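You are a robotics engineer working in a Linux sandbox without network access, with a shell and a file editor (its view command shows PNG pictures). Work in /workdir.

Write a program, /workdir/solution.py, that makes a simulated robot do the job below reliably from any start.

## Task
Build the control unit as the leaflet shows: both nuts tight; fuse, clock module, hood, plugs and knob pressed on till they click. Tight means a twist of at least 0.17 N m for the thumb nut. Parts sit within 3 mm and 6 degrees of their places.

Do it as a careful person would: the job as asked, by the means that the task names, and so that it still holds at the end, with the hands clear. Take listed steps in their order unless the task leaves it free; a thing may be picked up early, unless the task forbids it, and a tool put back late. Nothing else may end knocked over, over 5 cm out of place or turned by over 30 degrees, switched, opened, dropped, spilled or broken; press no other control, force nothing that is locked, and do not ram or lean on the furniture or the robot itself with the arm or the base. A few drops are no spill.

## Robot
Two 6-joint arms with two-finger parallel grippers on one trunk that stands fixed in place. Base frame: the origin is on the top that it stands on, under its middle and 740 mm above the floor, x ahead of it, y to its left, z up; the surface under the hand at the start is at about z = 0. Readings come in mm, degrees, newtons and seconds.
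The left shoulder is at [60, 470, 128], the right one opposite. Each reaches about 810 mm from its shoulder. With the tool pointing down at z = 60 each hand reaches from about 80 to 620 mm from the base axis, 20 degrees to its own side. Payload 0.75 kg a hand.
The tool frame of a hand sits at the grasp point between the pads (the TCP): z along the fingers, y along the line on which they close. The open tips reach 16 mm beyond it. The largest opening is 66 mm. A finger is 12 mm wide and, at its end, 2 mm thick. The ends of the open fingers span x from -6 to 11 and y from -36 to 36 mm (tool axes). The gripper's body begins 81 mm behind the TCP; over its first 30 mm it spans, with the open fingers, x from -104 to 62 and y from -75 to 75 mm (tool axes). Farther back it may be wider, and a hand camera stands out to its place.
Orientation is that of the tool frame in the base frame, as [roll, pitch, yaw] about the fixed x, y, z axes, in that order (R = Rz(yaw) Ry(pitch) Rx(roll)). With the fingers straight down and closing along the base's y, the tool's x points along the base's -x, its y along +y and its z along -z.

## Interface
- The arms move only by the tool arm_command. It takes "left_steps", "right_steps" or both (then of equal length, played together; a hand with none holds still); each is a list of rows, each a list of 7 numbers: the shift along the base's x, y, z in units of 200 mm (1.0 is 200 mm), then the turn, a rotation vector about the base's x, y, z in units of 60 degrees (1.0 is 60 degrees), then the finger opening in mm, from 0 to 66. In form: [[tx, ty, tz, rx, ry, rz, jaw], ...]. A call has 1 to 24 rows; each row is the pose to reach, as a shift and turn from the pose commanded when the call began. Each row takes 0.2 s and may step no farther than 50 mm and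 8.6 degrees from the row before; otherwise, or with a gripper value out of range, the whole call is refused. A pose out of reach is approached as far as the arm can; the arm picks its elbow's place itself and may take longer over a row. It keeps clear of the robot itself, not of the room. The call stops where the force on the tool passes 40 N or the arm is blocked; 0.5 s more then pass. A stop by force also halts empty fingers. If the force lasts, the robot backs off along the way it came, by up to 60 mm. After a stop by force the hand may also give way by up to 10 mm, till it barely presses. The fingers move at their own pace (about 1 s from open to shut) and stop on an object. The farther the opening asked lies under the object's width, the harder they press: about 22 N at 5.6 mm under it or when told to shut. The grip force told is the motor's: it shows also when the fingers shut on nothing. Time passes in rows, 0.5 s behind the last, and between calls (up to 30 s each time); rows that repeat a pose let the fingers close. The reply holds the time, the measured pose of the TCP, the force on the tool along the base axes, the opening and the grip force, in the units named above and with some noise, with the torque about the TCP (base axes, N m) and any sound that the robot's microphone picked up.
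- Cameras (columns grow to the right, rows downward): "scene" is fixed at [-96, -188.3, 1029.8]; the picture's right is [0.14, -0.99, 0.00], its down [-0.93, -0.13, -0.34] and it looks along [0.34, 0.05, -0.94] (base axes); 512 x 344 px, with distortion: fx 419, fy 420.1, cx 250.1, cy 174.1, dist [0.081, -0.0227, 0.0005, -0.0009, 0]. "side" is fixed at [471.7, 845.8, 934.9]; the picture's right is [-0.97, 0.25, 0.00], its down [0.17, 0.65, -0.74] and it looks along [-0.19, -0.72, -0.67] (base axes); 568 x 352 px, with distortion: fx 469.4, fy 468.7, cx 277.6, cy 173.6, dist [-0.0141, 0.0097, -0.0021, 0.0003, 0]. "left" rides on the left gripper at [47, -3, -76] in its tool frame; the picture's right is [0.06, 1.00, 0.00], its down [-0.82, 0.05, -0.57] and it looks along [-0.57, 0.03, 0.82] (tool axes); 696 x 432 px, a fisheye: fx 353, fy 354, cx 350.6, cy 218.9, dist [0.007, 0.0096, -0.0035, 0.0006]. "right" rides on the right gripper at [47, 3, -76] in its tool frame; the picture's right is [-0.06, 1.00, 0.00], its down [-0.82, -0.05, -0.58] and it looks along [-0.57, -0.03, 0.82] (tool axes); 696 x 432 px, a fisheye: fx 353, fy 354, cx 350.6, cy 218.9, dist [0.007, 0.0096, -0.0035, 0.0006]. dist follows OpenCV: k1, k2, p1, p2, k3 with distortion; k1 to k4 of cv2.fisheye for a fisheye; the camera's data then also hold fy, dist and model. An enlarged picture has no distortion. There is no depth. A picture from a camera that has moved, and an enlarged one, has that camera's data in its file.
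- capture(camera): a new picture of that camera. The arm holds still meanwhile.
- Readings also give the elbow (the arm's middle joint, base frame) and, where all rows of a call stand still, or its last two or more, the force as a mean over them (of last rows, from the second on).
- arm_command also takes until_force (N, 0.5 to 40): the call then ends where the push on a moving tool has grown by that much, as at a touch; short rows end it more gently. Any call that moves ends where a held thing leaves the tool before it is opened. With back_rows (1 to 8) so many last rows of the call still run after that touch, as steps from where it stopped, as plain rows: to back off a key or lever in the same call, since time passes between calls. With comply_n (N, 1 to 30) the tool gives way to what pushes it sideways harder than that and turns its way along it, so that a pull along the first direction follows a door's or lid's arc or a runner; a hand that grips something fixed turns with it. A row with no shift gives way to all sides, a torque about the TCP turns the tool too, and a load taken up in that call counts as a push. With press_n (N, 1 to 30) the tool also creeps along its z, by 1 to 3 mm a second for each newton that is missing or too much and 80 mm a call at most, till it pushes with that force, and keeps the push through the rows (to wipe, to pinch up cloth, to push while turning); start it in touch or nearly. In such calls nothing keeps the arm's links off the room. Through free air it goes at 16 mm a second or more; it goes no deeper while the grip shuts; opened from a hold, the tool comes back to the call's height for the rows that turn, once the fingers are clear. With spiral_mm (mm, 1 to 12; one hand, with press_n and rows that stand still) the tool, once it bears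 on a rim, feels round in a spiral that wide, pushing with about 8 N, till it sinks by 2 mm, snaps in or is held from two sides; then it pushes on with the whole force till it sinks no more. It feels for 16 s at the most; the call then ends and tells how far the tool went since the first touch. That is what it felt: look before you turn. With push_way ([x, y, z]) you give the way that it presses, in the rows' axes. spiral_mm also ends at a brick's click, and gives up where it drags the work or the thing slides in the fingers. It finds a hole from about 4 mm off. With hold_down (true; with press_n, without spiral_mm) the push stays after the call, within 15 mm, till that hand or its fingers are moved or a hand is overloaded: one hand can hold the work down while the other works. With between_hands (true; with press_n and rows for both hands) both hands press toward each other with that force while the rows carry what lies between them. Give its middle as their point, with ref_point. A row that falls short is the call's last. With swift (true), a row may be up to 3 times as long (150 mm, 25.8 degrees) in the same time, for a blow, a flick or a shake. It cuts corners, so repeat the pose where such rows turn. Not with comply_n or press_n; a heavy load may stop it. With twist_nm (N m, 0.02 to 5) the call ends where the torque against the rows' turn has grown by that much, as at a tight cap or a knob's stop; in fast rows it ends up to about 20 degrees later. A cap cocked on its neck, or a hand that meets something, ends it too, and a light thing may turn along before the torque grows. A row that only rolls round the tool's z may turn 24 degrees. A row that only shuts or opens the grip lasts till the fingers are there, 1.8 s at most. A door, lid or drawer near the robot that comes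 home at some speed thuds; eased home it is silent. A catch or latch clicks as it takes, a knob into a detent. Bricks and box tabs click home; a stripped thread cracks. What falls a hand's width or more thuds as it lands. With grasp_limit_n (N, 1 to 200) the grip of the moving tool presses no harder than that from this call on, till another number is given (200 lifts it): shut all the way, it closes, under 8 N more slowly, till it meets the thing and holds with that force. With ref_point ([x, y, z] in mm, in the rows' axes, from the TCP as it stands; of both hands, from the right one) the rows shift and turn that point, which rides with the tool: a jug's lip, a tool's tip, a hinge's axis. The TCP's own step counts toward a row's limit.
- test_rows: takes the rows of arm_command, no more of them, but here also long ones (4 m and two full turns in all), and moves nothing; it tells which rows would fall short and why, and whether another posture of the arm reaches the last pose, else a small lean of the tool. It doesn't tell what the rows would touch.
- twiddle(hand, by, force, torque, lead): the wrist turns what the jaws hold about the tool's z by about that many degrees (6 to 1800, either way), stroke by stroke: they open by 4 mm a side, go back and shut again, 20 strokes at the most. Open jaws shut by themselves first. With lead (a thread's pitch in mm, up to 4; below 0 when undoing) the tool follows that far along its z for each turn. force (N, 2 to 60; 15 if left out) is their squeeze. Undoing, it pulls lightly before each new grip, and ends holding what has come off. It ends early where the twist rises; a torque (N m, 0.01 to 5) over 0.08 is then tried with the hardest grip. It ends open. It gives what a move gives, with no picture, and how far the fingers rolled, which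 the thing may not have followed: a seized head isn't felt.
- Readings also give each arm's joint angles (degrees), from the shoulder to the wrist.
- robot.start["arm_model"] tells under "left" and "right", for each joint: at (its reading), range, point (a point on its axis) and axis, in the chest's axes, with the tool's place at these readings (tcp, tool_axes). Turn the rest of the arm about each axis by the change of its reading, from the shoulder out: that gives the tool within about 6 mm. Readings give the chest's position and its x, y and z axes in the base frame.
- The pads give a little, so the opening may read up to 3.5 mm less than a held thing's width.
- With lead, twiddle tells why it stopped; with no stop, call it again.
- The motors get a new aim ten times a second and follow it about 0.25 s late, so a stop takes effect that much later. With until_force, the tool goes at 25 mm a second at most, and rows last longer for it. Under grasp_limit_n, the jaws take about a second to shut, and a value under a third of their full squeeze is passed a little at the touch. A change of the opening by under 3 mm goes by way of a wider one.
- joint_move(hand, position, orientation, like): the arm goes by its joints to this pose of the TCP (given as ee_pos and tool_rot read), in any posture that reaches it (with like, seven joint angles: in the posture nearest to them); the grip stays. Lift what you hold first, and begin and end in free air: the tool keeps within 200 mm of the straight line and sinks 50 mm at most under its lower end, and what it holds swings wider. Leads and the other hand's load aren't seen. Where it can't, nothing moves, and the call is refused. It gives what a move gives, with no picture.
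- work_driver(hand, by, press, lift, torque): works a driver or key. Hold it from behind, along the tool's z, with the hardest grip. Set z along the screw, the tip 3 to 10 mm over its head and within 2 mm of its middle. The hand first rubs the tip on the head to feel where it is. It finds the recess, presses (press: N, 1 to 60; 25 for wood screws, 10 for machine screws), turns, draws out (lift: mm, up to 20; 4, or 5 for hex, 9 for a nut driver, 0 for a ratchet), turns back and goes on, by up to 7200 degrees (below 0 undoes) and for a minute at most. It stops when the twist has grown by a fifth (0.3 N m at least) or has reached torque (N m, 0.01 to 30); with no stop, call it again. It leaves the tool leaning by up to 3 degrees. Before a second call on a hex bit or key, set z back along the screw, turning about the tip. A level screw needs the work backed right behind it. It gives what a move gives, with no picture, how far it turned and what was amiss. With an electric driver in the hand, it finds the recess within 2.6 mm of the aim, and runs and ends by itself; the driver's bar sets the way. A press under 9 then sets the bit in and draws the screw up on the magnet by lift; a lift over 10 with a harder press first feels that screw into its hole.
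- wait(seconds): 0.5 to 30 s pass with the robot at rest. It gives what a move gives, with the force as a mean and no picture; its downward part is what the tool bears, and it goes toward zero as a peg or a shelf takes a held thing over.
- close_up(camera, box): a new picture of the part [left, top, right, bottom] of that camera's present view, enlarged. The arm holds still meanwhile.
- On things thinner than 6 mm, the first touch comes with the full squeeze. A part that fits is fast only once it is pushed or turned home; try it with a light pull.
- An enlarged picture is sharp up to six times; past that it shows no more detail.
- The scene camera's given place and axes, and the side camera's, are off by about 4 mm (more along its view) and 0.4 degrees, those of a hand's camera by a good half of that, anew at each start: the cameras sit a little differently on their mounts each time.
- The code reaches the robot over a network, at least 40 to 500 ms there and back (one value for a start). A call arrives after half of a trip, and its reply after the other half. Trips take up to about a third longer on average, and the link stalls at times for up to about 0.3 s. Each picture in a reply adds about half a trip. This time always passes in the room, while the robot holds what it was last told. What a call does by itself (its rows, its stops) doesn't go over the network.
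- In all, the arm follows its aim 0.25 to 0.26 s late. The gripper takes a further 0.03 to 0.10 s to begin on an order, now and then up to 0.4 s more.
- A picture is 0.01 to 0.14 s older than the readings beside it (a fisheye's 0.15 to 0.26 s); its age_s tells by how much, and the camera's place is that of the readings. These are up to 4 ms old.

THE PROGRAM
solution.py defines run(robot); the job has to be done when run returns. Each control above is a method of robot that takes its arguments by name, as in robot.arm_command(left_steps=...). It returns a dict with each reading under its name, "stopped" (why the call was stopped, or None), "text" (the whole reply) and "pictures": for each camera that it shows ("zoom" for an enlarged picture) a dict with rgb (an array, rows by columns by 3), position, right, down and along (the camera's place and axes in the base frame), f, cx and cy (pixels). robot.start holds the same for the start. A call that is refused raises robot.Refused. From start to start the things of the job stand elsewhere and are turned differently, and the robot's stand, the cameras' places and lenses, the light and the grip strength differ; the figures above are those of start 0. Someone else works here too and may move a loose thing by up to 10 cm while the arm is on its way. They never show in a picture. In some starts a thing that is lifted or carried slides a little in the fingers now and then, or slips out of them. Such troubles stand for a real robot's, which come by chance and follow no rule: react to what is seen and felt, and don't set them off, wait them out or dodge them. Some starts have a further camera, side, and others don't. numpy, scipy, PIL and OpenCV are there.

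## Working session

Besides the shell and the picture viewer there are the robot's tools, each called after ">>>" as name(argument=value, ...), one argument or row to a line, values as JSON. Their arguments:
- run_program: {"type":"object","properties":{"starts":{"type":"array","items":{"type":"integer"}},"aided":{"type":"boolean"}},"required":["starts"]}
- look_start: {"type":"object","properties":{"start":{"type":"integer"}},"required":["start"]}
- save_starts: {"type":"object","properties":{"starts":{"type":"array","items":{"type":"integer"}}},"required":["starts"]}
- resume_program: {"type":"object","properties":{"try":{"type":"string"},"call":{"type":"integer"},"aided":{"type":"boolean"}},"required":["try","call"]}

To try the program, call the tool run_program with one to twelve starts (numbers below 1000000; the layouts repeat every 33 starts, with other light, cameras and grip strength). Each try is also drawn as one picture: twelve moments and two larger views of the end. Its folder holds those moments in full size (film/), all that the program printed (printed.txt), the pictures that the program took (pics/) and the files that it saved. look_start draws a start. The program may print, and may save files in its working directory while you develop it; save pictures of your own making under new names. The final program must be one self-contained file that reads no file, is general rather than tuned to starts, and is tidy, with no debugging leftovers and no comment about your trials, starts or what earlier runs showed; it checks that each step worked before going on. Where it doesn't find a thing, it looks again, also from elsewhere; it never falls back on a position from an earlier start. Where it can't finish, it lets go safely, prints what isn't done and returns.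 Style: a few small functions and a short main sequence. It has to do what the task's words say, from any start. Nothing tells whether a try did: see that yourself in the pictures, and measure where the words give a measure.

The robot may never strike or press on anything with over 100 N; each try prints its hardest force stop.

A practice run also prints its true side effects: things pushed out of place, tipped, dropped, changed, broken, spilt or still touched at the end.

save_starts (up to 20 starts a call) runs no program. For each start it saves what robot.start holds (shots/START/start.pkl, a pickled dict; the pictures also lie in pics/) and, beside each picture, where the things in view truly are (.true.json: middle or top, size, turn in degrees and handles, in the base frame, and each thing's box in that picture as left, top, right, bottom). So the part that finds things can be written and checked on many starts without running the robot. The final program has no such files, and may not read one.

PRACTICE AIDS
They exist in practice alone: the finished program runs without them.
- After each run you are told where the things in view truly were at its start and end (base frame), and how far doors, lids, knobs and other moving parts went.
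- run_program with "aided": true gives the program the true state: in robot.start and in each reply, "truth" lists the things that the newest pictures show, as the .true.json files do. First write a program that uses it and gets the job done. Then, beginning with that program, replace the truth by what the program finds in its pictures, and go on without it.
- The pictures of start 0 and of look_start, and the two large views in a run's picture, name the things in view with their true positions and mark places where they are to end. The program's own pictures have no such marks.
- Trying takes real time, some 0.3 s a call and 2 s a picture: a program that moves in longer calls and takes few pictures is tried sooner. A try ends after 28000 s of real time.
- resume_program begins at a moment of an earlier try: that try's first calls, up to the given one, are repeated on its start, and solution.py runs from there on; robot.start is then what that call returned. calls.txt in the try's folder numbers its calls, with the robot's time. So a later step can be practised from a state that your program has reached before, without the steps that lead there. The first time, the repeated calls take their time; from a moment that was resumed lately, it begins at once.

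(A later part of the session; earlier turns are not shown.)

```bash
cd /workdir; cat src/m_main.py src/l_nuts.py; cat src/j_bench.py
```

```text
# ---------------------------------------------------------------- the job

# The leaflet's steps: the part, its place in the axes of the base, and how high above that it enters its guide.
STEPS = [
    ('supply board', (0, 0, 15), 57), ('fuse', (8, 3, 17.4), 7),
    *[('spacer', (*post, 16.6), 55.4) for post in POSTS], ('logic board', (0, 0, 38.6), 33.4), ('clock module', (4, 3, 41.4), 6.8),
    *[('spacer', (*post, 40.2), 31.8) for post in POSTS], ('display board', (0, 0, 62.2), 9.8),
    *[('nut', (*post, 63.8), 8.2) for post in POSTS], ('hood', (0, 0, 6.6), 5),
    ('green plug', (-15, 14, 71.8), 10.3), ('orange plug', (19, 14, 71.8), 10.3), ('knob', (19, -11, 84.2), 10),
]
ATTEMPTS = 8


def press_home(bench, kind, place, entry, height):
    """Presses on a part that stands so high above its place; tells whether it clicked or, if unheard, is both felt and seen home."""
    clicks = bench.clicks
    felt = height + press(bench, Thing(SHAPES[kind], raised(bench.base.pose @ place, height), kind))
    log('felt', felt, height)  #DBG
    bench.brought = felt > -4 and bench.failures % 2 == 0  # if it is not there, or after two presses in vain, it is looked for anew
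    if bench.clicks > clicks:
        return True
    height = inspect(bench, kind, place, entry) if -4 < felt < 5 else None
    return height is not None and height < 1.5


def install(bench, steps, clicks):
    """Does the first of the steps, or what is left to do of it, and sees that the part sits at its place."""
    def clicked():
        return kind in CLICKING and bench.clicks > clicks

    kinds = [step[0] for step in steps]
    kind, place, entry = kinds[0], shift(*steps[0][1]), steps[0][2]
    height = inspect(bench, kind, place, entry) if bench.brought and not clicked() else None
    if height is None and not clicked() and not bench.threaded:
        if bench.failures and sum(thing.kind == kind for thing in bench.loose) < kinds.count(kind):
            bench.loose += bench.strays(kind)
        if 'nut' in kinds and not bench.failures:
            draw_near(bench)
        mount(bench, kind, place, entry)
        height = None if clicked() else inspect(bench, kind, place, entry)
    if kind == 'nut' and (height is not None or bench.threaded):
        screw_down(bench, place, height or 0)
    elif not clicked():
        if height is None or not (press_home(bench, kind, place, entry, height) if kind in CLICKING else height < 3.2):
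            raise Trouble(f'the {kind} is not home')
    bench.unit.append(Thing(SHAPES[kind], bench.base.pose @ place, kind))


def work_on(bench, steps):
    """Tries the first of the steps till it is done, with a new look at the whole bench after each failure."""
    clicks, bench.brought, bench.threaded = bench.clicks, False, False
    for bench.failures in range(ATTEMPTS):
        try:
            if bench.failures or not bench.loose:
                free_hand(bench)
                bench.survey([step[0] for step in steps], shift(*steps[0][1]))
            install(bench, steps, clicks)
            return True
        except Exception as trouble:
            print(f'{steps[0][0]}: {trouble}')
            log('TROUBLE', f'{steps[0][0]}: {trouble}', '' if isinstance(trouble, Trouble) else 'CRASH ' + __import__('traceback').format_exc())  #DBG
            if bench.failures >= DEV_LIMIT: return False  #DBG
    return False


def run(robot):
    bench, steps = Bench(robot), list(STEPS)
    bench, steps = dev_start(bench, steps)  #DBG
    while steps and work_on(bench, steps):
        steps.pop(0)
        checkpoint(bench, len(STEPS) - len(steps))  #DBG
        if len(STEPS) - len(steps) >= DEV_UNTIL: break  #DBG
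    try:
        free_hand(bench)
        for part in bench.unit[-3:]:
            if not steps and bench.clicks < len(CLICKING):  # a click is missing; these parts can still be reached
                press(bench, part)
        bench.make_way()
    except Exception as trouble:
        print(trouble)
    print('Not done: ' + ', '.join(step[0] for step in steps) if steps else 'The control unit is built.')


# ---------------------------------------------------------------- tightening a nut

TIGHT = 0.3  # N m; well above what is asked, for the reading holds some friction
NUT_OPENING, NUT_REACH = 33, 520


def draw_near(bench):
    """Slides the unit a little if a post stands so far out that no hand could turn a nut on it."""
    def reach(pose):
        return np.min([arm.reach(apply(pose, np.c_[POSTS, [0, 0]])) for arm in bench.arms], axis=0).max()

    def clear(step, spare):
        return all(around.clears(apply(nudged(start, share * step), swept), spare) for share in (0.5, 1))

    start, arm = levelled(bench.base.pose), bench.arms_for(bench.base.centre)[0]
    if reach(start) < NUT_REACH:
        return
    relief, around = bench.relief(), Relief(bench.fixed + bench.furniture + bench.loose)
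    grips = [tool_pose((x, 0, 17), heading) for x in (0, -35, 35, -70, 70) for heading in (0, 180)]
    grips = np.array([grip for grip in grips if relief.clears(apply(start @ grip, hand_points(66, 66)), 2)])
    if not len(grips):
        return
    grip = inverse(start) @ handiest(arm, start @ grips, arm.wanted, abs(grips[:, 0, 3]) / 15)
    swept = np.vstack([apply(grip, hand_points(66, 66)), bench.base.shape.edges.points + Z])
    steps = [np.array([x, y, 0, 0, 0, spin]) for x, y in itertools.product(range(-40, 41, 8), repeat=2)
             for spin in range(-20, 21, 10) if np.hypot(x, y) < 43]
    steps = sorted([step for step in steps if reach(nudged(start, step)) < reach(start) - 8],
                   key=lambda step: max(reach(nudged(start, step)), NUT_REACH - 8) + np.linalg.norm(step[:2]) / 5 + abs(step[5]) / 2)
    step = next((step for spare, count in [(20, 30), (4, None)] for step in steps[:count] if clear(step, spare)), None)
    log('draw near', reach(start), step, grip[:3, 3], reach(nudged(start, step)) if step is not None else 0)  #DBG
    if step is None:
        return
    bench.track(bench.look(arm, bench.base.corners, start @ grip))
    tool, goal = bench.base.pose @ grip, nudged(bench.base.pose, step)
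    bench.go(arm, raised(tool, 25))
    arm.creep(tool, 3)
    arm.grip(0)
    log('shut', gap(tool, arm.pose), arm.read('opening'))  #DBG
    if arm.read('opening') < 52:
        raise Trouble('the fingers missed the base')
    arm.slide(raised(goal @ grip, 3), speed=20)
    arm.bear(tool[2, 3] - 1, 5, 3)
    let_go(arm)
    bench.unit = carried(bench.unit, bench.base.pose, goal)


def stroke_at(bench, arm, pose):
    """The upright tool round a nut at this pose, rolled right back, and how far it has room to roll from there."""
    tool, relief = shift(*pose[:2, 3], pose[2, 3] + 21) @ DOWN, bench.relief()
    rolls = np.arange(-165, 166, 15)
    poses = tool @ turn(np.outer(rolls - arm.angles(tool)[5], Z))
    free = [relief.clears(apply(pose, hand_points(NUT_OPENING, 24)), 2) for pose in poses]
    first, last = max(((i, j) for i, j in itertools.combinations(range(len(rolls)), 2) if all(free[i:j + 1])),
                      key=lambda pair: pair[1] - pair[0], default=(0, 6))
    return poses[first], rolls[last] - rolls[first]


def turn_nut(arm, stroke, nearly_home):
    """One stroke, pressing down lest the base turn along; tells whether the nut is tight."""
    height, start = arm.pose[2, 3], arm.wanted[5]
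    arm.bear(height - 3, 14 if nearly_home else 12, 3)
    log(' pressed', arm.pose[2, 3] - height, arm.read('contact_force'), '%.3f' % arm.twist)  #DBG
    if not nearly_home:
        arm.roll(stroke, 20, twist_nm=0.1)
        log(' rolled', arm.wanted[5] - start, arm.pose[2, 3] - height, arm.read('contact_force'), '%.3f' % arm.twist)  #DBG
        return False
    seated = arm.roll(stroke - 15, 5, twist_nm=0.08)
    log(' crept', arm.wanted[5] - start, arm.pose[2, 3] - height, arm.read('contact_force'), '%.3f' % arm.twist)  #DBG
    if seated:
        arm.bear(height - 3.5, 14, 3)
        for _ in range(6):
            arm.roll(3, 1.5)
            log('  tighten', arm.wanted[5] - start, arm.pose[2, 3] - height, arm.read('contact_force'), '%.3f' % arm.twist)  #DBG
            if arm.twist > TIGHT:
                return True
    return False


def screw_down(bench, place, height):
    """Runs a nut down its post from that height and tightens it, finding it anew before each stroke."""
    arm = bench.arms_for((bench.base.pose @ place)[:3, 3])[0]
    nut = Thing(SHAPES['nut'], raised(bench.base.pose @ place, height), 'nut')
    bench.go(arm, raised(stroke_at(bench, arm, nut.pose)[0], 22), NUT_OPENING)
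    views = [arm.close_up(bench.top.corners)]
    for _ in range(40):
        bench.track(views, nut)
        nut, = fit([nut.at(raised(bench.base.pose @ place, height))], views, 3, bench.unit, (0.5, 0.5, 2, 1, 1, 0.01))
        if outline(nut, views, bench.unit) < 0.45:
            raise Trouble('the nut is not on its post')
        height = gap(bench.base.pose @ place, nut.pose)[2]
        bench.threaded |= height < 3
        tool, stroke = stroke_at(bench, arm, nut.pose)
        log('nut', stroke, gap(bench.base.pose @ place, nut.pose), outline(nut, views, bench.unit), truth(arm), pic=(views[-1], [nut]))  #DBG
        arm.slide(raised(tool, 17), speed=60)
        arm.creep(tool, 3)
        arm.bear(tool[2, 3], 6, 3)
        arm.grip(0)
        log(' grip', gap(tool, arm.pose), arm.read('opening'), arm.read('contact_force'), '%.3f' % arm.twist)  #DBG
        tight = turn_nut(arm, stroke, height < stroke / 330)
        arm.ease()
        arm.grip(NUT_OPENING)
        arm.slide(raised(arm.pose, 30), speed=80)
        if tight:
            return
        views = []
        for share in (0.5, 1):
            arm.roll(share * (arm.angles(tool)[5] - arm.wanted[5]), 23)
            views.append(arm.close_up(apply(nut.pose, nut.shape.corners * 2.5)))
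    raise Trouble('the nut does not get tight')


# ---------------------------------------------------------------- the bench

class Bench:
    """The arms and what is known of the things. The unit is the base with all that has been put on it."""

    def __init__(self, robot):
        self.arms = [Arm(robot, side) for side in ('left', 'right')]
        stands = [disc('any', *arm.shoulder[:2], 2 * STAND + 48, 0, 45) for arm in self.arms]
        mast = [disc('any', 0, 0, width, 0, height) for width, height in [(128, 45), (96, 120), (50, 400)]]
        self.fixed = [Thing(Solid([block]), np.eye(4)) for block in stands + mast]
        self.furniture, self.loose, self.unit = [], [], [Thing(SHAPES['base'], np.eye(4), 'base')]
        self.doubted, self.busy = [], None  # things that a close look did not bear out; the arm last at work
        self.brought = self.threaded = False  # whether the part in work has been taken to the unit; a nut, seen down its thread
        self.random, self.failures = np.random.default_rng(0), 0  # after failures, other ways are tried

    @property
    def base(self):
        return self.unit[0]

    @property
    def top(self):
        return [thing for thing in self.unit if not thing.shape.small][-1]

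    @property
    def clicks(self):
        return sum(arm.clicks for arm in self.arms)

    @property
    def strictness(self):
        """Glare can make a thing look doubtful each time, so less is asked of one that new surveys find again."""
        return max(1 - 0.08 * self.failures, 0.75)

    def arms_for(self, point, reach=0):
        """The nearer arm, and the other too if it is within that reach."""
        arms = sorted(self.arms, key=lambda arm: arm.reach(point))
        return arms[:1 + (arms[1].reach(point) < reach)]

    def things(self, but=None):
        return [thing for thing in self.fixed + self.furniture + self.loose + self.unit if thing is not but]

    def relief(self, but=None):
        return Relief(self.things(but))

    def survey(self, parts, place):
        """Looks over the whole bench for the furniture, the unit and these parts; the first may be at its place by now."""
        self.make_way()
        views = survey(self.arms, self.random.uniform(-20, 20, 3) * [1, 1, 0.5] * (self.failures > 1))
        if self.arms[0].grey is None:
            self.fixed += leaflets(calibrate(self.arms, views))
            for arm in self.arms:
                arm.grey = bench_grey([view for view in views if view.arm is arm])
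            self.arms[1].edge = bench_edge([view for view in views if view.arm is self.arms[1]])
            log('edge', self.arms[1].edge)  #DBG
        dump_views(views)  #DBG
        self.furniture = take_stock(views, ['tray', 'foam'], self.fixed)
        self.furniture += [Thing(SHAPES['jig'], shift(285, thing.pose[1, 3], 0)) for thing in self.furniture if thing.kind == 'foam']
        self.find_unit(views, [self.top] + [Thing(SHAPES[kind], self.base.pose @ place, kind) for kind in parts[:1] if not SHAPES[kind].small])
        found = take_stock(views, sorted(parts, key=lambda kind: kind != 'hood') + ['rack'], self.fixed + self.furniture + self.unit, self.doubted)
        self.furniture += [thing for thing in found if thing.kind == 'rack']
        self.loose = [thing for thing in found if thing.kind != 'rack']
        log('survey', *['%s:%.2f' % (t.kind[:4], t.dbg[0]) for t in self.furniture + self.loose if t.kind])  #DBG

    def find_unit(self, views, tops):
        """Finds the unit by one of the things that may be uppermost on it."""
        for top in tops:
            for seen_top in take_stock(views, [top.kind], self.fixed + self.furniture, level=top.pose[2, 3]):
                if abs(seen_top.pose[2, 3] - top.pose[2, 3]) < 4:
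                    self.unit = carried(self.unit, self.base.pose, levelled(seen_top.pose))
                    return
        if not self.base.pose[:2, 3].any():
            raise Trouble('the base is not to be seen')

    def track(self, views, part=None):
        """Finds the unit anew in close views, for it slides on the bench. The part may be on it."""
        guesses = [self.unit + [part]] * bool(part) + [self.unit] * (not part or not part.shape.small)
        offsets = sorted(itertools.product((0, -8, 8), (0, -8, 8), (0, -6, 6)), key=np.linalg.norm)
        found = []
        for (x, y, spin), guess in itertools.product(offsets, guesses):
            things = carried(guess, self.base.pose, levelled(self.base.pose) @ shift(x, y, 0) @ turn(Z * spin))
            large = things[:1] + [thing for thing in things[1:] if not thing.shape.small][-1:]
            others = [thing for thing in things if thing not in large]
            fitted = fit(large, views, 5, others, spread=(3, 3, 0.7, 0.2, 0.2, 3))
            found.append((outline(fitted[-1], views, [*others, *fitted]), fitted[0].pose))
            if found[-1][0] > 0.6:
                break
        score, pose = max(found, key=lambda pair: pair[0])
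        log('track', gap(self.base.pose, pose), pose[2, 3], len(found), found[0][0], score, pic=(views[-1], [*views[-1].cover[1:], *carried(guesses[0], self.base.pose, pose)]))  #DBG
        if score < (0.33 if len(self.unit) == 1 else 0.4) * self.strictness:
            raise Trouble('the unit is not where it was')
        self.unit = carried(self.unit, self.base.pose, pose)

    def free_spots(self, thing, relief, count=5):
        """Open places, apart from each other; first those that both arms reach."""
        rightmost = -200 if thing.shape.small else self.arms[1].edge + thing.shape.radius + 30
        grid = np.stack(np.meshgrid(np.arange(100, 420, 10), np.arange(rightmost, 120, 10), [0.0]), -1).reshape(-1, 3)
        clear = cv2.distanceTransform(np.uint8(relief.heights < 1), cv2.DIST_L2, 5)[relief.cells(grid)] - thing.shape.radius
        reach = np.max([arm.reach(grid) for arm in self.arms], axis=0)
        worth = np.where(clear > 8, np.minimum(clear, 45) - np.maximum(reach - 490, 0) / 4, -np.inf)
        spots = []
        while len(spots) < count and worth.max() > -np.inf:
            spots.append(grid[worth.argmax()])
            worth[np.linalg.norm(grid - spots[-1], axis=1) < 50] = -np.inf
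        return spots

    def sticks(self, thing):
        """Whether the thing's foot is sunk in the tray."""
        foot = thing.corners[thing.corners[:, 2] < thing.corners[:, 2].min() + 2]
        return thing.shape.small and foot[:, 2].max() < TRAY_TOP - 2 and any(
            (abs(tray.own(foot)[:, :2]) < tray.shape.size[:2] / 2 - 3).all() for tray in self.furniture if tray.kind == 'tray')

    def grasps(self, thing, relief, spare):
        """The ways to pick the thing up. Where it sticks, the hand should lean away to leave room for the other."""
        ways = grasps(thing, self.arms_for(thing.centre, PICKING_REACH if thing.shape.small else 999), relief, spare)
        for grasp in ways:
            grasp.cost += self.random.uniform(0, 2 * self.failures)
        for grasp in ways if self.sticks(thing) else []:
            grasp.cost += 15 * max((thing.pose @ grasp.pose)[1, 2] * np.sign(grasp.arm.shoulder[1]), -0.55)
        return sorted(ways, key=lambda grasp: grasp.cost)

    def mounting(self, thing, goal, relief, spare):
        """The best grasp and pose for putting the thing at its goal; the camera should see it from above there."""
        poses, options = goal @ spins(thing.kind), []
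        for grasp in self.grasps(thing, relief, spare):
            if grasp.arm in self.arms_for(goal[:3, 3], FITTING_REACH if thing.shape.small else 999):
                sight = angle((poses @ grasp.pose)[:, :3, :3] @ (grasp.arm.mount[:3, 3] - PAD), Z)
                options.append((grasp, poses, grasp.arm.reach(goal[:3, 3]) / 100 + np.maximum(sight - 50, 0) / 3))
        return next(moves(thing, options, relief, min(spare, 1)), None)

    def layings(self, thing, ways, relief):
        return moves(thing, settings_down(thing, ways, self.free_spots(thing, relief)), relief, 3)

    def clearing(self, thing):
        """A grasp and a pose that take the thing well away from where it lies, or None."""
        ways = (self.grasps(thing, self.relief(thing), spare)[:60] for spare in (2, 0, -3))
        return next((move for some in ways for move in self.layings(thing, some, self.relief())), None)

    def in_the_way(self, thing, spare):
        """The loose parts that rise above the thing, over it or within so many mm."""
        points = apply(raised(thing.pose, 4), thing.shape.edges.points)
        return [other for other in self.loose if other is not thing and not Relief([other]).clears(points, spare)]

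    def plan(self, thing, goal):
        """A grasp, the pose to take the thing to, and whether that is the goal or only a spot to grasp it anew; or None."""
        relief, left = self.relief(thing), turns_left(thing.kind, thing.pose[2, :3])
        for spare in (2, 0, -3):
            move = self.mounting(thing, goal, relief, spare)
            if move:
                return *move, True
            tried, helpful = [], []
            for grasp, pose in self.layings(thing, self.grasps(thing, relief, spare)[:60], relief):
                if len(tried) < 40 and not any(np.allclose(pose, other, atol=0.1) for other in tried):
                    tried.append(pose)
                    if self.mounting(thing.at(pose), goal, relief, 2):
                        return grasp, pose, False
                    after, away = turns_left(thing.kind, pose[2, :3]), np.linalg.norm(thing.at(pose).centre - thing.centre)
                    helpful += [(grasp, pose, False)] * bool(after < left or after == left > 0 and away > 30)
            if helpful:
                return helpful[0]

    def make_way(self, arm=None):
        """Parks the arm that was last at work, unless it is this one."""
        if self.busy not in (arm, None):
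            lift(self.busy)
            park(self.busy)
        self.busy = arm

    def go(self, arm, pose, jaw=None):
        """Up, across and down to the pose."""
        self.make_way(arm)
        lift(arm)
        arm.swing(perch(arm, pose), jaw)
        if not np.allclose(perch(arm, pose), pose):
            arm.slide(pose, speed=120)

    def look(self, arm, points, tool=None, jaw=66):
        """Enlarged pictures of the points from two sides, past the fingers, with the hand turned about as the given tool."""
        middle, size, views = (points.min(0) + points.max(0)) / 2, np.ptp(points, axis=0).max(), []
        height, core = max(TRAVEL_HEIGHT + 18, points[:, 2].max() + 0.5 * size), (points + middle) / 2
        start = arm.wanted if tool is None else arm.angles(tool)
        stations = np.array(list(itertools.product(range(0, 360, 15), (0, -12, 12), (10, -15, 90))))
        for side in (45, -45):
            poses = np.array([tool_pose([*middle[:2], height], heading, pitch) @ shift(back, side, 0) for heading, pitch, back in stations])
            hidden = [fingers(round(jaw)).hides(apply(inverse(pose), core), arm.mount[:3, 3]).mean() for pose in poses]
            costs = abs(stations[:, 2]) / 20 + 6 * np.array(hidden) + self.random.uniform(0, self.failures, len(poses))
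            self.go(arm, handiest(arm, poses, start, costs), jaw)
            views.append(arm.close_up(points, 1.2 + 25 / size))
        return views

    def examine(self, thing, move):
        """Finds a loose part again from close by, with the hand that is to take it in the move planned so far."""
        grasp = move and move[0]
        views = (self.look(grasp.arm, thing.corners, thing.pose @ grasp.pose, grasp.opening) if grasp else
                 self.look(self.arms_for(thing.centre)[0], thing.corners))
        cover, relief = self.things(thing), self.relief(thing)
        fitted, = fit([thing], views, 8, cover)
        found = [(credit(fitted, views, cover, relief), fitted)]
        if thing.shape.small:
            place = np.r_[fitted.centre[:2], max(0, fitted.corners[:, 2].min() - 8)]
            found.append(search(thing.kind, views, place, attitudes(thing.kind, thorough=True), cover, relief))
        if thing.kind == 'knob':
            flipped, = fit([thing.at(found[-1][1].pose @ end_for_end('knob'))], views, 2, cover)
            found.append((credit(flipped, views, cover, relief), flipped))
        score, fitted = max(found, key=lambda pair: pair[0])
        fitted, = fit([fitted], views, 2, cover)
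        log('examine', views[0].arm.side, gap(thing.pose, fitted.pose), 'tilt', angle(fitted.pose[:3, 2], Z), *[q for q, _ in found], 'o', outline(fitted, views, cover), settled(fitted, relief).centre - fitted.centre, pic=(views[1], [fitted]))  #DBG
        if score < 0.22 * self.strictness or outline(fitted, views, cover) < 0.4 * self.strictness:
            self.doubted.append(thing)
            raise Trouble(f'the {thing.kind} is not where it was')
        fitted, = fit([settled(fitted, relief)], views[-1:], 2, cover, (2, 2, 0.1, 0.3, 0.3, 1))
        self.loose[self.loose.index(thing)] = fitted
        return fitted

    def strays(self, kind):
        """Looks for such a part lying on the unit."""
        views = self.look(self.arms_for(self.base.centre)[0], np.vstack([thing.corners for thing in self.unit]))
        level, heading = self.base.own(apply(self.top.pose, self.top.shape.blocks[0][2]))[0, 2], rotvec(self.base.pose)[2]
        if SHAPES[kind].small:
            places, turns = itertools.product(range(-72, 73, 24), (-12, 12), [level]), attitudes(kind, thorough=True)
        else:
            places, turns = [(0, 0, z) for z in np.arange(level, 80, 16)], sum((attitudes(kind, heading + spin) for spin in (-8, 0, 8)), [])
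        relief = self.relief()
        found = [search(kind, views, place, turns, self.unit, relief) for place in apply(self.base.pose, list(places))]
        found = [(score, thing) for score, thing in found if all(np.linalg.norm(thing.centre - part.centre) > 9 for part in self.unit)]
        log('strays', *[q for q, _ in found])  #DBG
        return [thing for score, thing in sorted(found, key=lambda pair: -pair[0])[:1] if score > 0.25]


def carried(things, start, end):
    """The things, moved along with a frame that goes from one pose to another."""
    return [thing.at(end @ inverse(start) @ thing.pose) for thing in things]


def levelled(pose):
    """The pose, set flat on the bench."""
    return shift(*pose[:2, 3], 0) @ turn(Z * np.degrees(np.arctan2(pose[1, 0], pose[0, 0])))


def handiest(arm, poses, start, costs=0):
    margin = leeway(arm, poses)
    cramped = np.maximum(8 - margin, 0) + 5 * np.maximum(-margin, 0)
    return poses[np.argmin(costs + lean(poses) + cramped + abs(arm.angles(poses) - start).max(1) / 40)]


def perch(arm, tool):
    """The pose above the given one from which the hand, and what it holds, can swing over everything."""
    outward = np.cross(Z, unit((tool[:3, 3] - arm.shoulder) * [1, 1, 0]))
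    corners = np.vstack([hand(66, 66).corners] + ([arm.held.corners] if arm.held else []))
    poses = [nudged(tool, np.r_[0, 0, 0, tilt * outward]) for tilt in (0, 10, -10, 20, -20, 30)]
    poses = np.array([raised(pose, max(TRAVEL_HEIGHT - apply(pose, corners)[:, 2].min(), 0)) for pose in poses])
    return poses[np.argmax(np.minimum(leeway(arm, poses), 2))]


def lift(arm):
    if strides(arm.pose, perch(arm, arm.pose), STRIDE) > 0.2:
        arm.slide(perch(arm, arm.pose))
```

```bash
cd /workdir; cat src/f_arms.py src/g_calibration.py src/h_survey.py
```

```text
# ---------------------------------------------------------------- arms

FRICTION = np.array([0.2, 0.25, 0.52, 0.17, 0.22, 0.25])  # degrees by which each joint trails its aim
SHOULDER_FRICTION = np.array([0, 0.0011, 0, 0, 0, 0])  # more for each mm of reach
STIFFNESS = np.array([5000, 4700, 5000, 1100, 1200, 1100])  # of the joints, in N mm for each degree
STRIDE, LONGEST_ROW = np.array([44, 7.8]), np.array([49.5, 8.5])  # shift and turn


def strides(start, end, stride):
    return (np.linalg.norm(gap(start, end).reshape(2, 3), axis=1) / stride).max()


class Trouble(Exception):
    """A step did not work."""


class Arm:
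    """One arm with its camera. Poses going in and out are true ones, not readings."""

    def __init__(self, robot, side):
        self.robot, self.side, self.reply = robot, side, robot.start
        self.shoulder = np.array(robot.start['arm_model'][side]['point'][1]) + [0, 0, robot.start['chest position'][2]]
        self.lens = robot.start['pictures'][side]
        self.mount = shift(47, 2.8 if side == 'right' else -2.8, -75.8)
        self.mount[:3, :3] = (inverse(self.reading) @ picture_axes(self.lens))[:3, :3]
        self.errors, self.ways, self.jaw, self.clicks = np.zeros(15), np.zeros(6), 66, 0
        self.held = self.origin = None  # the thing in the fingers, in the tool's axes, and the pose that it was taken from
        self.grey = None  # the bench's colour in this camera
        self.edge = -585  # the y of the bench's right edge, the nearest possible till it is seen; a wall stands just beyond
        self.push = 0  # the downward force that the aim allows for
        self.take_bearings()

    def read(self, name):
        return self.reply[f'{self.side}_{name}']

    @property
    def reading(self):
        pose = shift(*self.read('ee_pos'))
        pose[:3, :3] = Rotation.from_euler('xyz', self.read('tool_rot'), degrees=True).as_matrix()
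        return pose

    @property
    def pose(self):
        return self.truly(self.reading, self.errors)

    @property
    def load(self):
        return self.read('contact_force')[2]

    @property
    def twist(self):
        return self.read('torque')[2]

    @property
    def give(self):
        """The step by which the tool gives way for each newton that pushes it up."""
        q = joints(self.shoulder, self.reading)
        slopes = np.array([gap(forward(self.shoulder, q), forward(self.shoulder, q + degree)) for degree in np.eye(6)])
        return slopes.T @ (np.degrees(slopes[:, 2]) / STIFFNESS)

    def reach(self, points):
        return np.linalg.norm((points - self.shoulder)[..., :2], axis=-1)

    def truly(self, reading, errors):
        return forward(self.shoulder + errors[12:], joints(self.shoulder, reading) + errors[:6])

    def angles(self, pose):
        """What the joints read at a true pose."""
        return joints(self.shoulder + self.errors[12:], pose) - self.errors[:6]

    def camera(self, reading, errors):
        return self.truly(reading, errors) @ shift(*errors[6:9]) @ self.mount @ turn(errors[9:12])

    def ask(self, control, **options):
        reply = getattr(self.robot, control)(**options)
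        self.clicks += ('snap' in reply['text']) - ('pop' in reply['text'])  # a catch that lets go again pops
        heard(reply)  #DBG
        return reply

    def call(self, control, **options):
        self.reply = self.ask(control, **options)

    def aim_for(self, q):
        """The command that brings the joints to q: each is aimed ahead by what friction holds it back."""
        self.ways, self.wanted = np.clip(self.ways + (q - self.wanted) / 0.04, -1, 1), q
        reach = 300 * (np.sin(np.radians(q[1] + 11)) + np.sin(np.radians(q[1] + q[2])))
        return forward(self.shoulder, q + 0.9 * self.ways * (FRICTION + SHOULDER_FRICTION * reach))

    def take_bearings(self):
        """Counts further moves from where the free arm has come to rest."""
        self.wanted = joints(self.shoulder, self.reading)
        self.aim = self.aim_for(self.wanted)

    def play(self, aims, jaw=None, **options):
        """Sends the commands as rows; one that is too long becomes two."""
        self.jaw, poses = self.jaw if jaw is None else float(np.clip(jaw, 0, 66)), []
        for before, aim in zip([self.aim, *aims], aims):
            parts = int(strides(before, aim, LONGEST_ROW)) + 1
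            poses += [nudged(before, gap(before, aim) * (part + 1) / parts) for part in range(parts)]
        for first in range(0, len(poses), 20):
            rows = [[*map(float, gap(self.aim, pose) / np.repeat([200, 60], 3)), self.jaw] for pose in poses[first:first + 20]]
            self.call('arm_command', **{f'{self.side}_steps': rows}, **options)
            self.aim = poses[first:first + 20][-1]
            if self.reply['stopped']:
                self.take_bearings()
                raise Trouble(f'the {self.side} arm was stopped: {self.reply["stopped"]}')

    def follow(self, route, jaw=None, stride=STRIDE):
        """Runs along route(0..1), given in joint angles, with a soft start and stop."""
        poses = [forward(self.shoulder, route(t)) for t in np.linspace(0, 1, 13)]
        rows = 12 * max(strides(a, b, stride) for a, b in zip(poses, poses[1:]))
        pace = np.cumsum([0.5] + [1] * int(rows) + [0.4, 0.1])
        self.push = 0
        self.play([self.aim_for(route(t)) for t in pace / pace[-1]], jaw)
        self.take_bearings()

    def swing(self, pose, jaw=None):
        """Goes by the joints through free air."""
        start, end = self.wanted, self.angles(pose)
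        self.follow(lambda t: start + t * (end - start), jaw)

    def slide(self, pose, jaw=None, speed=200):
        """Goes in a straight line through free air, at so many mm a second."""
        start = self.pose
        self.follow(lambda t: self.angles(nudged(start, t * gap(start, pose))), jaw, STRIDE * speed / 200)

    def shove(self, step, speed=40):
        """Moves the aim on from where it is. What stops the tool feels about 1.5 N for each mm that is left."""
        pace = np.cumsum([0.5] + [1] * int(np.linalg.norm(step[:3]) / speed / 0.2) + [0.4, 0.1, 0])
        self.play([nudged(self.aim, t * step) for t in pace / pace[-1]])

    def sink(self, depth, push, speed=40):
        """Lowers the aim, and moves it aside by as much as the joints give way sideways under that push."""
        step, self.push = (self.push - push) * self.give, push
        self.shove(np.r_[step[:2], -depth, step[3:]], speed)

    def roll(self, degrees, stride, **options):
        """Turns the last joint alone, by so much a row; tells whether that met resistance."""
        count = int(abs(degrees) / stride) + 1
        for rows in np.array_split(np.arange(count), count // 24 + 1):
            turns = np.outer(rows - rows[0] + 1, self.aim[:3, 2]) * degrees / count
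            self.call('arm_command', **{f'{self.side}_steps': [[0, 0, 0, *map(float, row / 60), self.jaw] for row in turns]}, **options)
            if self.reply['stopped'] or options and self.twist > 0.2:
                break
        self.take_bearings()
        return bool(self.reply['stopped']) or self.twist > 0.2

    def bear(self, height, force, stride=5):
        """Goes down till the tool is at that height, or bears with that force, or something clicks."""
        clicks = self.clicks
        for _ in range(12):
            left = self.pose[2, 3] - height
            if left < 0.6 or self.load > force or self.clicks > clicks:
                return
            depth, before = np.clip(left + 0.5, 2, stride), self.pose  #DBG
            depth = np.clip(left + 0.5, 2, stride)
            self.sink(depth, (self.load - 3 + min(depth, 5) / self.give[2]) * (self.load > 5), 5 * stride)
            log('  bear', self.pose[2, 3] - height, self.read('contact_force'), gap(before, self.pose)[:2])  #DBG

    def ease(self, force=3):
        """Stops pressing, but for that force."""
        if self.load > force + 2 or self.push:
            self.sink((force - self.load) * self.give[2], 0)
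        self.take_bearings()

    def creep(self, pose, steps):
        """Comes down to the pose in short steps, each making up for the last; gives how far aside it ends."""
        held = self.held or Thing(SHAPES['spacer'], shift(*PAD))
        outward = (pose[:3, 3] - self.shoulder) * [1, 1, 0]
        sideways = np.cross(Z, unit(outward))
        for left in range(steps, -1, -1):
            miss = gap(self.pose @ held.pose, pose @ held.pose)
            if left:
                spin = -self.past_friction(5, -miss[5], np.degrees(0.3 / held.shape.radius), 1)
                step = miss[:3] - np.cross(np.radians(miss[5]) * (spin != 0) * Z, self.pose[:3, :3] @ held.pose[:3, 3])
                aside = self.past_friction(0, step @ sideways, 0.35, np.radians(np.linalg.norm(outward)))
                self.shove(np.r_[aside * sideways + 0.6 * (step @ unit(outward)) * unit(outward) + Z * step[2] / left, spin * Z], 60)
            log('  creep', miss, np.array([miss[:3] @ unit(outward), miss[:3] @ sideways]))  #DBG
        return np.linalg.norm(miss[:2]) + np.radians(abs(miss[5])) * held.shape.radius * 0.75

    def past_friction(self, joint, miss, tolerance, scale):
        """The shift of aim that makes up for a miss; the scale is what one degree of the joint does."""
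        if abs(miss) < tolerance:
            return 0
        before, self.ways[joint] = self.ways[joint], np.sign(miss)
        return miss + scale * FRICTION[joint] * (self.ways[joint] - before)

    def grip(self, jaw, **options):
        self.play([self.aim], jaw, **options)
        self.take_bearings()

    def view(self, picture):
        reading = picture_axes(picture) @ inverse(self.mount)
        reading[:3, 3] = self.reading[:3, 3]
        view = View(picture, self.camera(reading, self.errors))
        view.arm, view.reading, view.tool = self, reading, self.truly(reading, self.errors)
        view.jaw = round(self.read('opening'))  #DBG
        view.cover = [Thing(fingers(round(self.read('opening'))), view.tool)]
        view.cover += [self.held.at(view.tool @ self.held.pose)] if self.held else []
        return view

    def snapshot(self):
        return self.view(self.ask('capture', camera=self.side)['pictures'][self.side])

    def close_up(self, points, margin=1.2):
        """An enlarged picture that takes in the points."""
        pixels = View(self.lens, self.camera(self.reading, self.errors)).pixels(points)
        middle = (pixels.min(0) + pixels.max(0)) / 2
        half = np.clip(margin * np.ptp(pixels, axis=0).max() / 2, 60, 260)
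        low = np.clip(middle - half, 0, LENS_SIZE - 40)
        box = np.r_[low, np.clip(middle + half, low + 40, LENS_SIZE)]
        return self.view(self.ask('close_up', camera=self.side, box=[int(v) for v in box])['pictures']['zoom'])


def tool_pose(place, heading, pitch=0, roll=0):
    """The tool pointing down, with the camera looking toward the heading; pitch makes it look steeper."""
    return shift(*place) @ turn(Z * heading) @ turn(X * roll) @ turn(Y * pitch) @ DOWN


def leeway(arm, tools):
    """How many degrees the joints keep from their ends, and, at 4 mm for a degree, hand and elbow from the wall."""
    q = arm.angles(tools)
    elbow = arm.shoulder[1] + 300 * np.sin(np.radians(q[..., 1])) * np.sin(np.radians(q[..., 0]))
    outermost = (tools[..., 1, :3] @ hand(66, 66).corners.T).min(-1) + tools[..., 1, 3]
    wall = np.minimum(outermost + 20, elbow - 25) - arm.edge
    return np.minimum(np.minimum(q - JOINT_RANGE[:, 0], JOINT_RANGE[:, 1] - q).min(-1), wall / 4)


# ---------------------------------------------------------------- calibration

# Joint offsets, the camera's shift and turn on its mount, the shoulder's shift.
ERROR_SPREAD = np.array([0.7, 0.4, 0.4, 3, 3, 3, 2.5, 2.5, 2.5, 0.25, 0.25, 0.25, 2, 2, 1.5])


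def features(view, mask):
    grey = cv2.cvtColor(view.rgb, cv2.COLOR_RGB2GRAY)
    keys, marks = cv2.SIFT_create(contrastThreshold=0.02, enable_precise_upscale=True).detectAndCompute(grey, mask)
    small = [i for i, key in enumerate(keys) if key.size < 12]
    return view.rays([keys[i].pt for i in small]), unit(np.sqrt(marks[small]))


def matches(first, second):
    likeness = first[1] @ second[1].T
    best, top = likeness.argmax(1), np.partition(likeness, -2, axis=1)[:, -2:]
    sure = (1 - top[:, 1] < 0.5 * (1 - top[:, 0])) & (likeness.argmax(0)[best] == np.arange(len(best)))
    return first[0][sure], second[0][best[sure]]


def clear_mask(views):
    """The pixels that the black fingers leave free."""
    brightest = np.max([view.rgb.max(2) for view in views], axis=0)
    free = cv2.GaussianBlur(brightest, (0, 0), 1.5) > 0.5 * np.median(brightest[:120])
    return cv2.erode(free.astype(np.uint8), np.ones((7, 7)))


def calibrate(arms, views):
    """Finds the joints' offsets and the cameras' mounts at which the rays to the same features meet; gives where they do."""
    masks = {arm: clear_mask([view for view in views if view.arm is arm]) for arm in arms}
    found = [features(view, masks[view.arm]) for view in views]
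    pairs = [(i, j, *matches(found[i], found[j])) for i, j in itertools.combinations(range(len(views)), 2)]
    pairs = [pair for pair in pairs if len(pair[2]) >= 8]

    def cameras(errors):
        return [view.arm.camera(view.reading, errors.reshape(len(arms), -1)[arms.index(view.arm)]) for view in views]

    def sights(errors):
        poses = cameras(errors)
        a = np.vstack([rays @ poses[i][:3, :3].T for i, _, rays, _ in pairs])
        b = np.vstack([rays @ poses[j][:3, :3].T for _, j, _, rays in pairs])
        eyes = np.repeat([[poses[i][:3, 3], poses[j][:3, 3]] for i, j, _, _ in pairs], [len(p[2]) for p in pairs], axis=0)
        return a, b, eyes[:, 0], eyes[:, 1] - eyes[:, 0]

    def misses(errors):
        a, b, _, t = sights(errors)
        across = np.cross(a, t)
        return 353 * (across * b).sum(1) / np.sqrt((across ** 2).sum(1) + (np.cross(b, t) ** 2).sum(1))

    spread = np.tile(ERROR_SPREAD, len(arms))
    errors = np.zeros(len(spread))
    for round_ in range(16):
        scale, miss = max(0.3, 25 * 0.67 ** round_), misses(errors)
        if round_ % 3 == 0:
            slope = np.array([(misses(errors + 1e-3 * d) - miss) / 1e-3 for d in np.eye(len(errors))]).T
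        weight = 1 / (1 + (miss / scale) ** 2) ** 2 / (2 * scale) ** 2
        errors -= np.linalg.solve(slope.T @ (slope * weight[:, None]) + np.diag(spread ** -2.0),
                                  slope.T @ (weight * miss) + errors / spread ** 2)
    if np.mean(abs(miss) < 1) < 0.3:
        raise Trouble('the pictures do not agree on where the arms are')
    for arm, own in zip(arms, errors.reshape(len(arms), -1)):
        arm.errors = own
    for view, pose in zip(views, cameras(errors)):
        view.pose, view.mask = pose, masks[view.arm]
        view.cover = [view.cover[0].at(view.arm.truly(view.reading, view.arm.errors))]
    print('calibration', errors.round(2).reshape(len(arms), -1), (abs(miss) < 0.6).sum(), len(miss))  #DBG
    a, b, eye, t = sights(errors)
    normal = np.cross(a, b)
    depth = (np.cross(t, b) * normal).sum(1) / (normal ** 2).sum(1)
    return (eye + depth[:, None] * a)[(abs(miss) < 0.7) & (np.linalg.norm(normal, axis=1) > 0.15) & (depth > 0)]


def bench_grey(views):
    """The colour that the bench has in these views."""
    grid, colours = MAP[35:235:4, 90:490:4].reshape(-1, 3), []
    for view in views:
        columns, rows = view.pixels(grid[view.shows(grid) & (unit(view.eye - grid)[:, 2] > 0.62)]).astype(int).T
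        colours.append(view.rgb[rows, columns][view.mask[rows, columns] > 0])
    return np.median(np.vstack(colours), axis=0)


def bench_edge(views):
    """The y at which the bench ends on the right: there its grey gives way to the wall's."""
    grid = np.stack(np.mgrid[160:560:5, -550:-760:-2, 0:1], -1)[:, :, 0]
    shades = np.vstack([np.where(view.shows(grid), np.log(view.tones(view.pixels(grid), 1).mean(2) + 0.1), np.nan) for view in views])
    return grid[0, 4:-4, 1][np.nanargmax(abs(np.nanmedian(shades[:, 8:] - shades[:, :-8], axis=0)))]


# ---------------------------------------------------------------- survey

PARKED = {'left': (300, 380, 230, -20, 0, 0), 'right': (300, -380, 230, 20, 0, 0)}
SURVEY = {
    'left': [(310, 220, 240, 80, 35, -20), (320, 110, 260, 50, 35, -10), (220, 60, 250, 0, 30, -20), (340, 110, 240, -50, 5, 10),
             (310, 180, 260, -90, 25, 10), (380, 50, 260, 170, 35, 0), (280, 20, 250, 165, 25, 10), (370, 190, 230, -160, 25, -20),
             (250, 200, 210, -150, 25, 0), (270, 230, 220, -100, 25, -10), (330, 360, 230, -150, 15, -10), (380, 280, 220, -60, 10, 0)],
    'right': [(320, -330, 250, 60, 20, 0), (380, -370, 250, 150, 35, 0), (390, -420, 250, 140, 20, 20), (290, -230, 250, -170, 15, 0),
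              (290, -50, 260, -170, 35, -10), (300, -50, 230, -40, 30, -10), (240, -300, 240, 20, 30, 10), (180, -280, 260, 10, 20, -15),
              (300, -440, 260, -140, 35, 10), (400, -380, 240, -120, 30, 10)],
}
# The heights at which a kind is looked for, and at how many places.
SOUGHT = {'hood': ([70], 5), 'rack': ([8], 3), 'fuse': ([5], 2), 'nut': ([13], 8), 'spacer': ([13, 22], 12)}


def park(arm):
    arm.swing(tool_pose(PARKED[arm.side][:3], *PARKED[arm.side][3:]))


def survey(arms, aside):
    """Pictures of the whole bench from both hands."""
    views = []
    for arm in arms:
        park(arm)
    for arm in arms:
        for station in SURVEY[arm.side]:
            arm.swing(tool_pose(station[:3] + aside, *station[3:]), jaw=66)
            arm.call('wait', seconds=0.5)
            views.append(arm.snapshot())
        park(arm)
    return views


def leaflets(points):
    """The two sheets that lean back behind the work, side by side, from the features seen on them."""
    points = points[(points[:, 0] > 460) & (points[:, 2] > 32)]
    tall = np.sort(points[points[:, 2] > 85, 1])
    between = tall[2:-2][np.diff(tall[2:-2]).argmax():][:2].mean()
    for side in (-1, 1):
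        x, y, z = points[side * (points[:, 1] - between) > 0].T
        feet = np.c_[x - z * np.tan(np.radians(30)), y, 0 * z]
        poses = [shift(*foot) @ turn(Z * heading) for foot in feet[::len(feet) // 30 + 1] for heading in range(-15, 16)]
        pose = max(poses, key=lambda pose: (abs(apply(inverse(pose), feet)[:, 0]) < 3).sum())
        across, along, _ = apply(inverse(pose), feet).T
        yield Thing(SHAPES['leaflet'], pose @ shift(0, side * (np.sort(side * along[abs(across) < 3])[1] + 200), 0), 'leaflet')


def candidates(kinds, views, known, level):
    """The credit and the thing at each of the likeliest places for one of these kinds."""
    relief, tall = Relief(known), [thing for thing in known if thing.shape.size[2] > 75]
    furniture = Relief([thing for thing in known if thing.kind in FURNITURE])
    surface = MAP + Z * np.minimum(furniture.heights[furniture.cells(MAP.reshape(-1, 3))], 14).reshape(*MAP.shape[:2], 1)
    for sought in set(kinds) - {'knob'} | ({'nut', 'spacer'} if 'knob' in kinds else set()):
        heights, count = SOUGHT.get(sought, ([13], 2))
        maps = [from_above(views, (surface if SHAPES[sought].small else MAP + Z * level) + Z * height, tall) for height in heights]
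        for place, heading in patches(sought, maps, open_ground(sought, known))[:count]:
            near = best_views(views, place + Z * (level + heights[0]), tall if SHAPES[sought].small else [])
            for kind in set(kinds) & {sought, 'knob' * (sought in ROUND)} if near else []:
                score, thing = search(kind, near, place + Z * level, attitudes(kind, heading), known, relief)
                witnesses = sum(len(seen(thing, thing.shape.edges, view, tall)[1]) > 30 for view in near)
                yield score * min(0.2 + 0.3 * witnesses, 1), settled(thing, relief)


def take_stock(views, wanted, known, doubted=(), level=0):
    """Finds things of the wanted kinds among the known ones: the large one by one, then the small, the surest first."""
    def near(thing, others):
        return sum(np.linalg.norm(thing.centre - other.centre) < 12 for other in others)

    found, wanted = [], list(wanted)
    for kinds in [[kind] for kind in wanted if not SHAPES[kind].small] + [[kind for kind in wanted if SHAPES[kind].small]]:
        rated = [pair for pair in candidates(kinds, views, known + found, level) if pair[0] > 0.15]
        for score, thing in sorted(rated, key=lambda pair: -pair[0] / (1 + near(pair[1], [t for t in doubted if t.kind == pair[1].kind]))):
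            thing.dbg = (score, not near(thing, known + found) and thing.kind in wanted); take_stock.__dict__.setdefault('found', []).append((score, thing))  #DBG
            if thing.kind in wanted and not near(thing, known + found):
                found.append(thing)
                wanted.remove(thing.kind)
    return found
```

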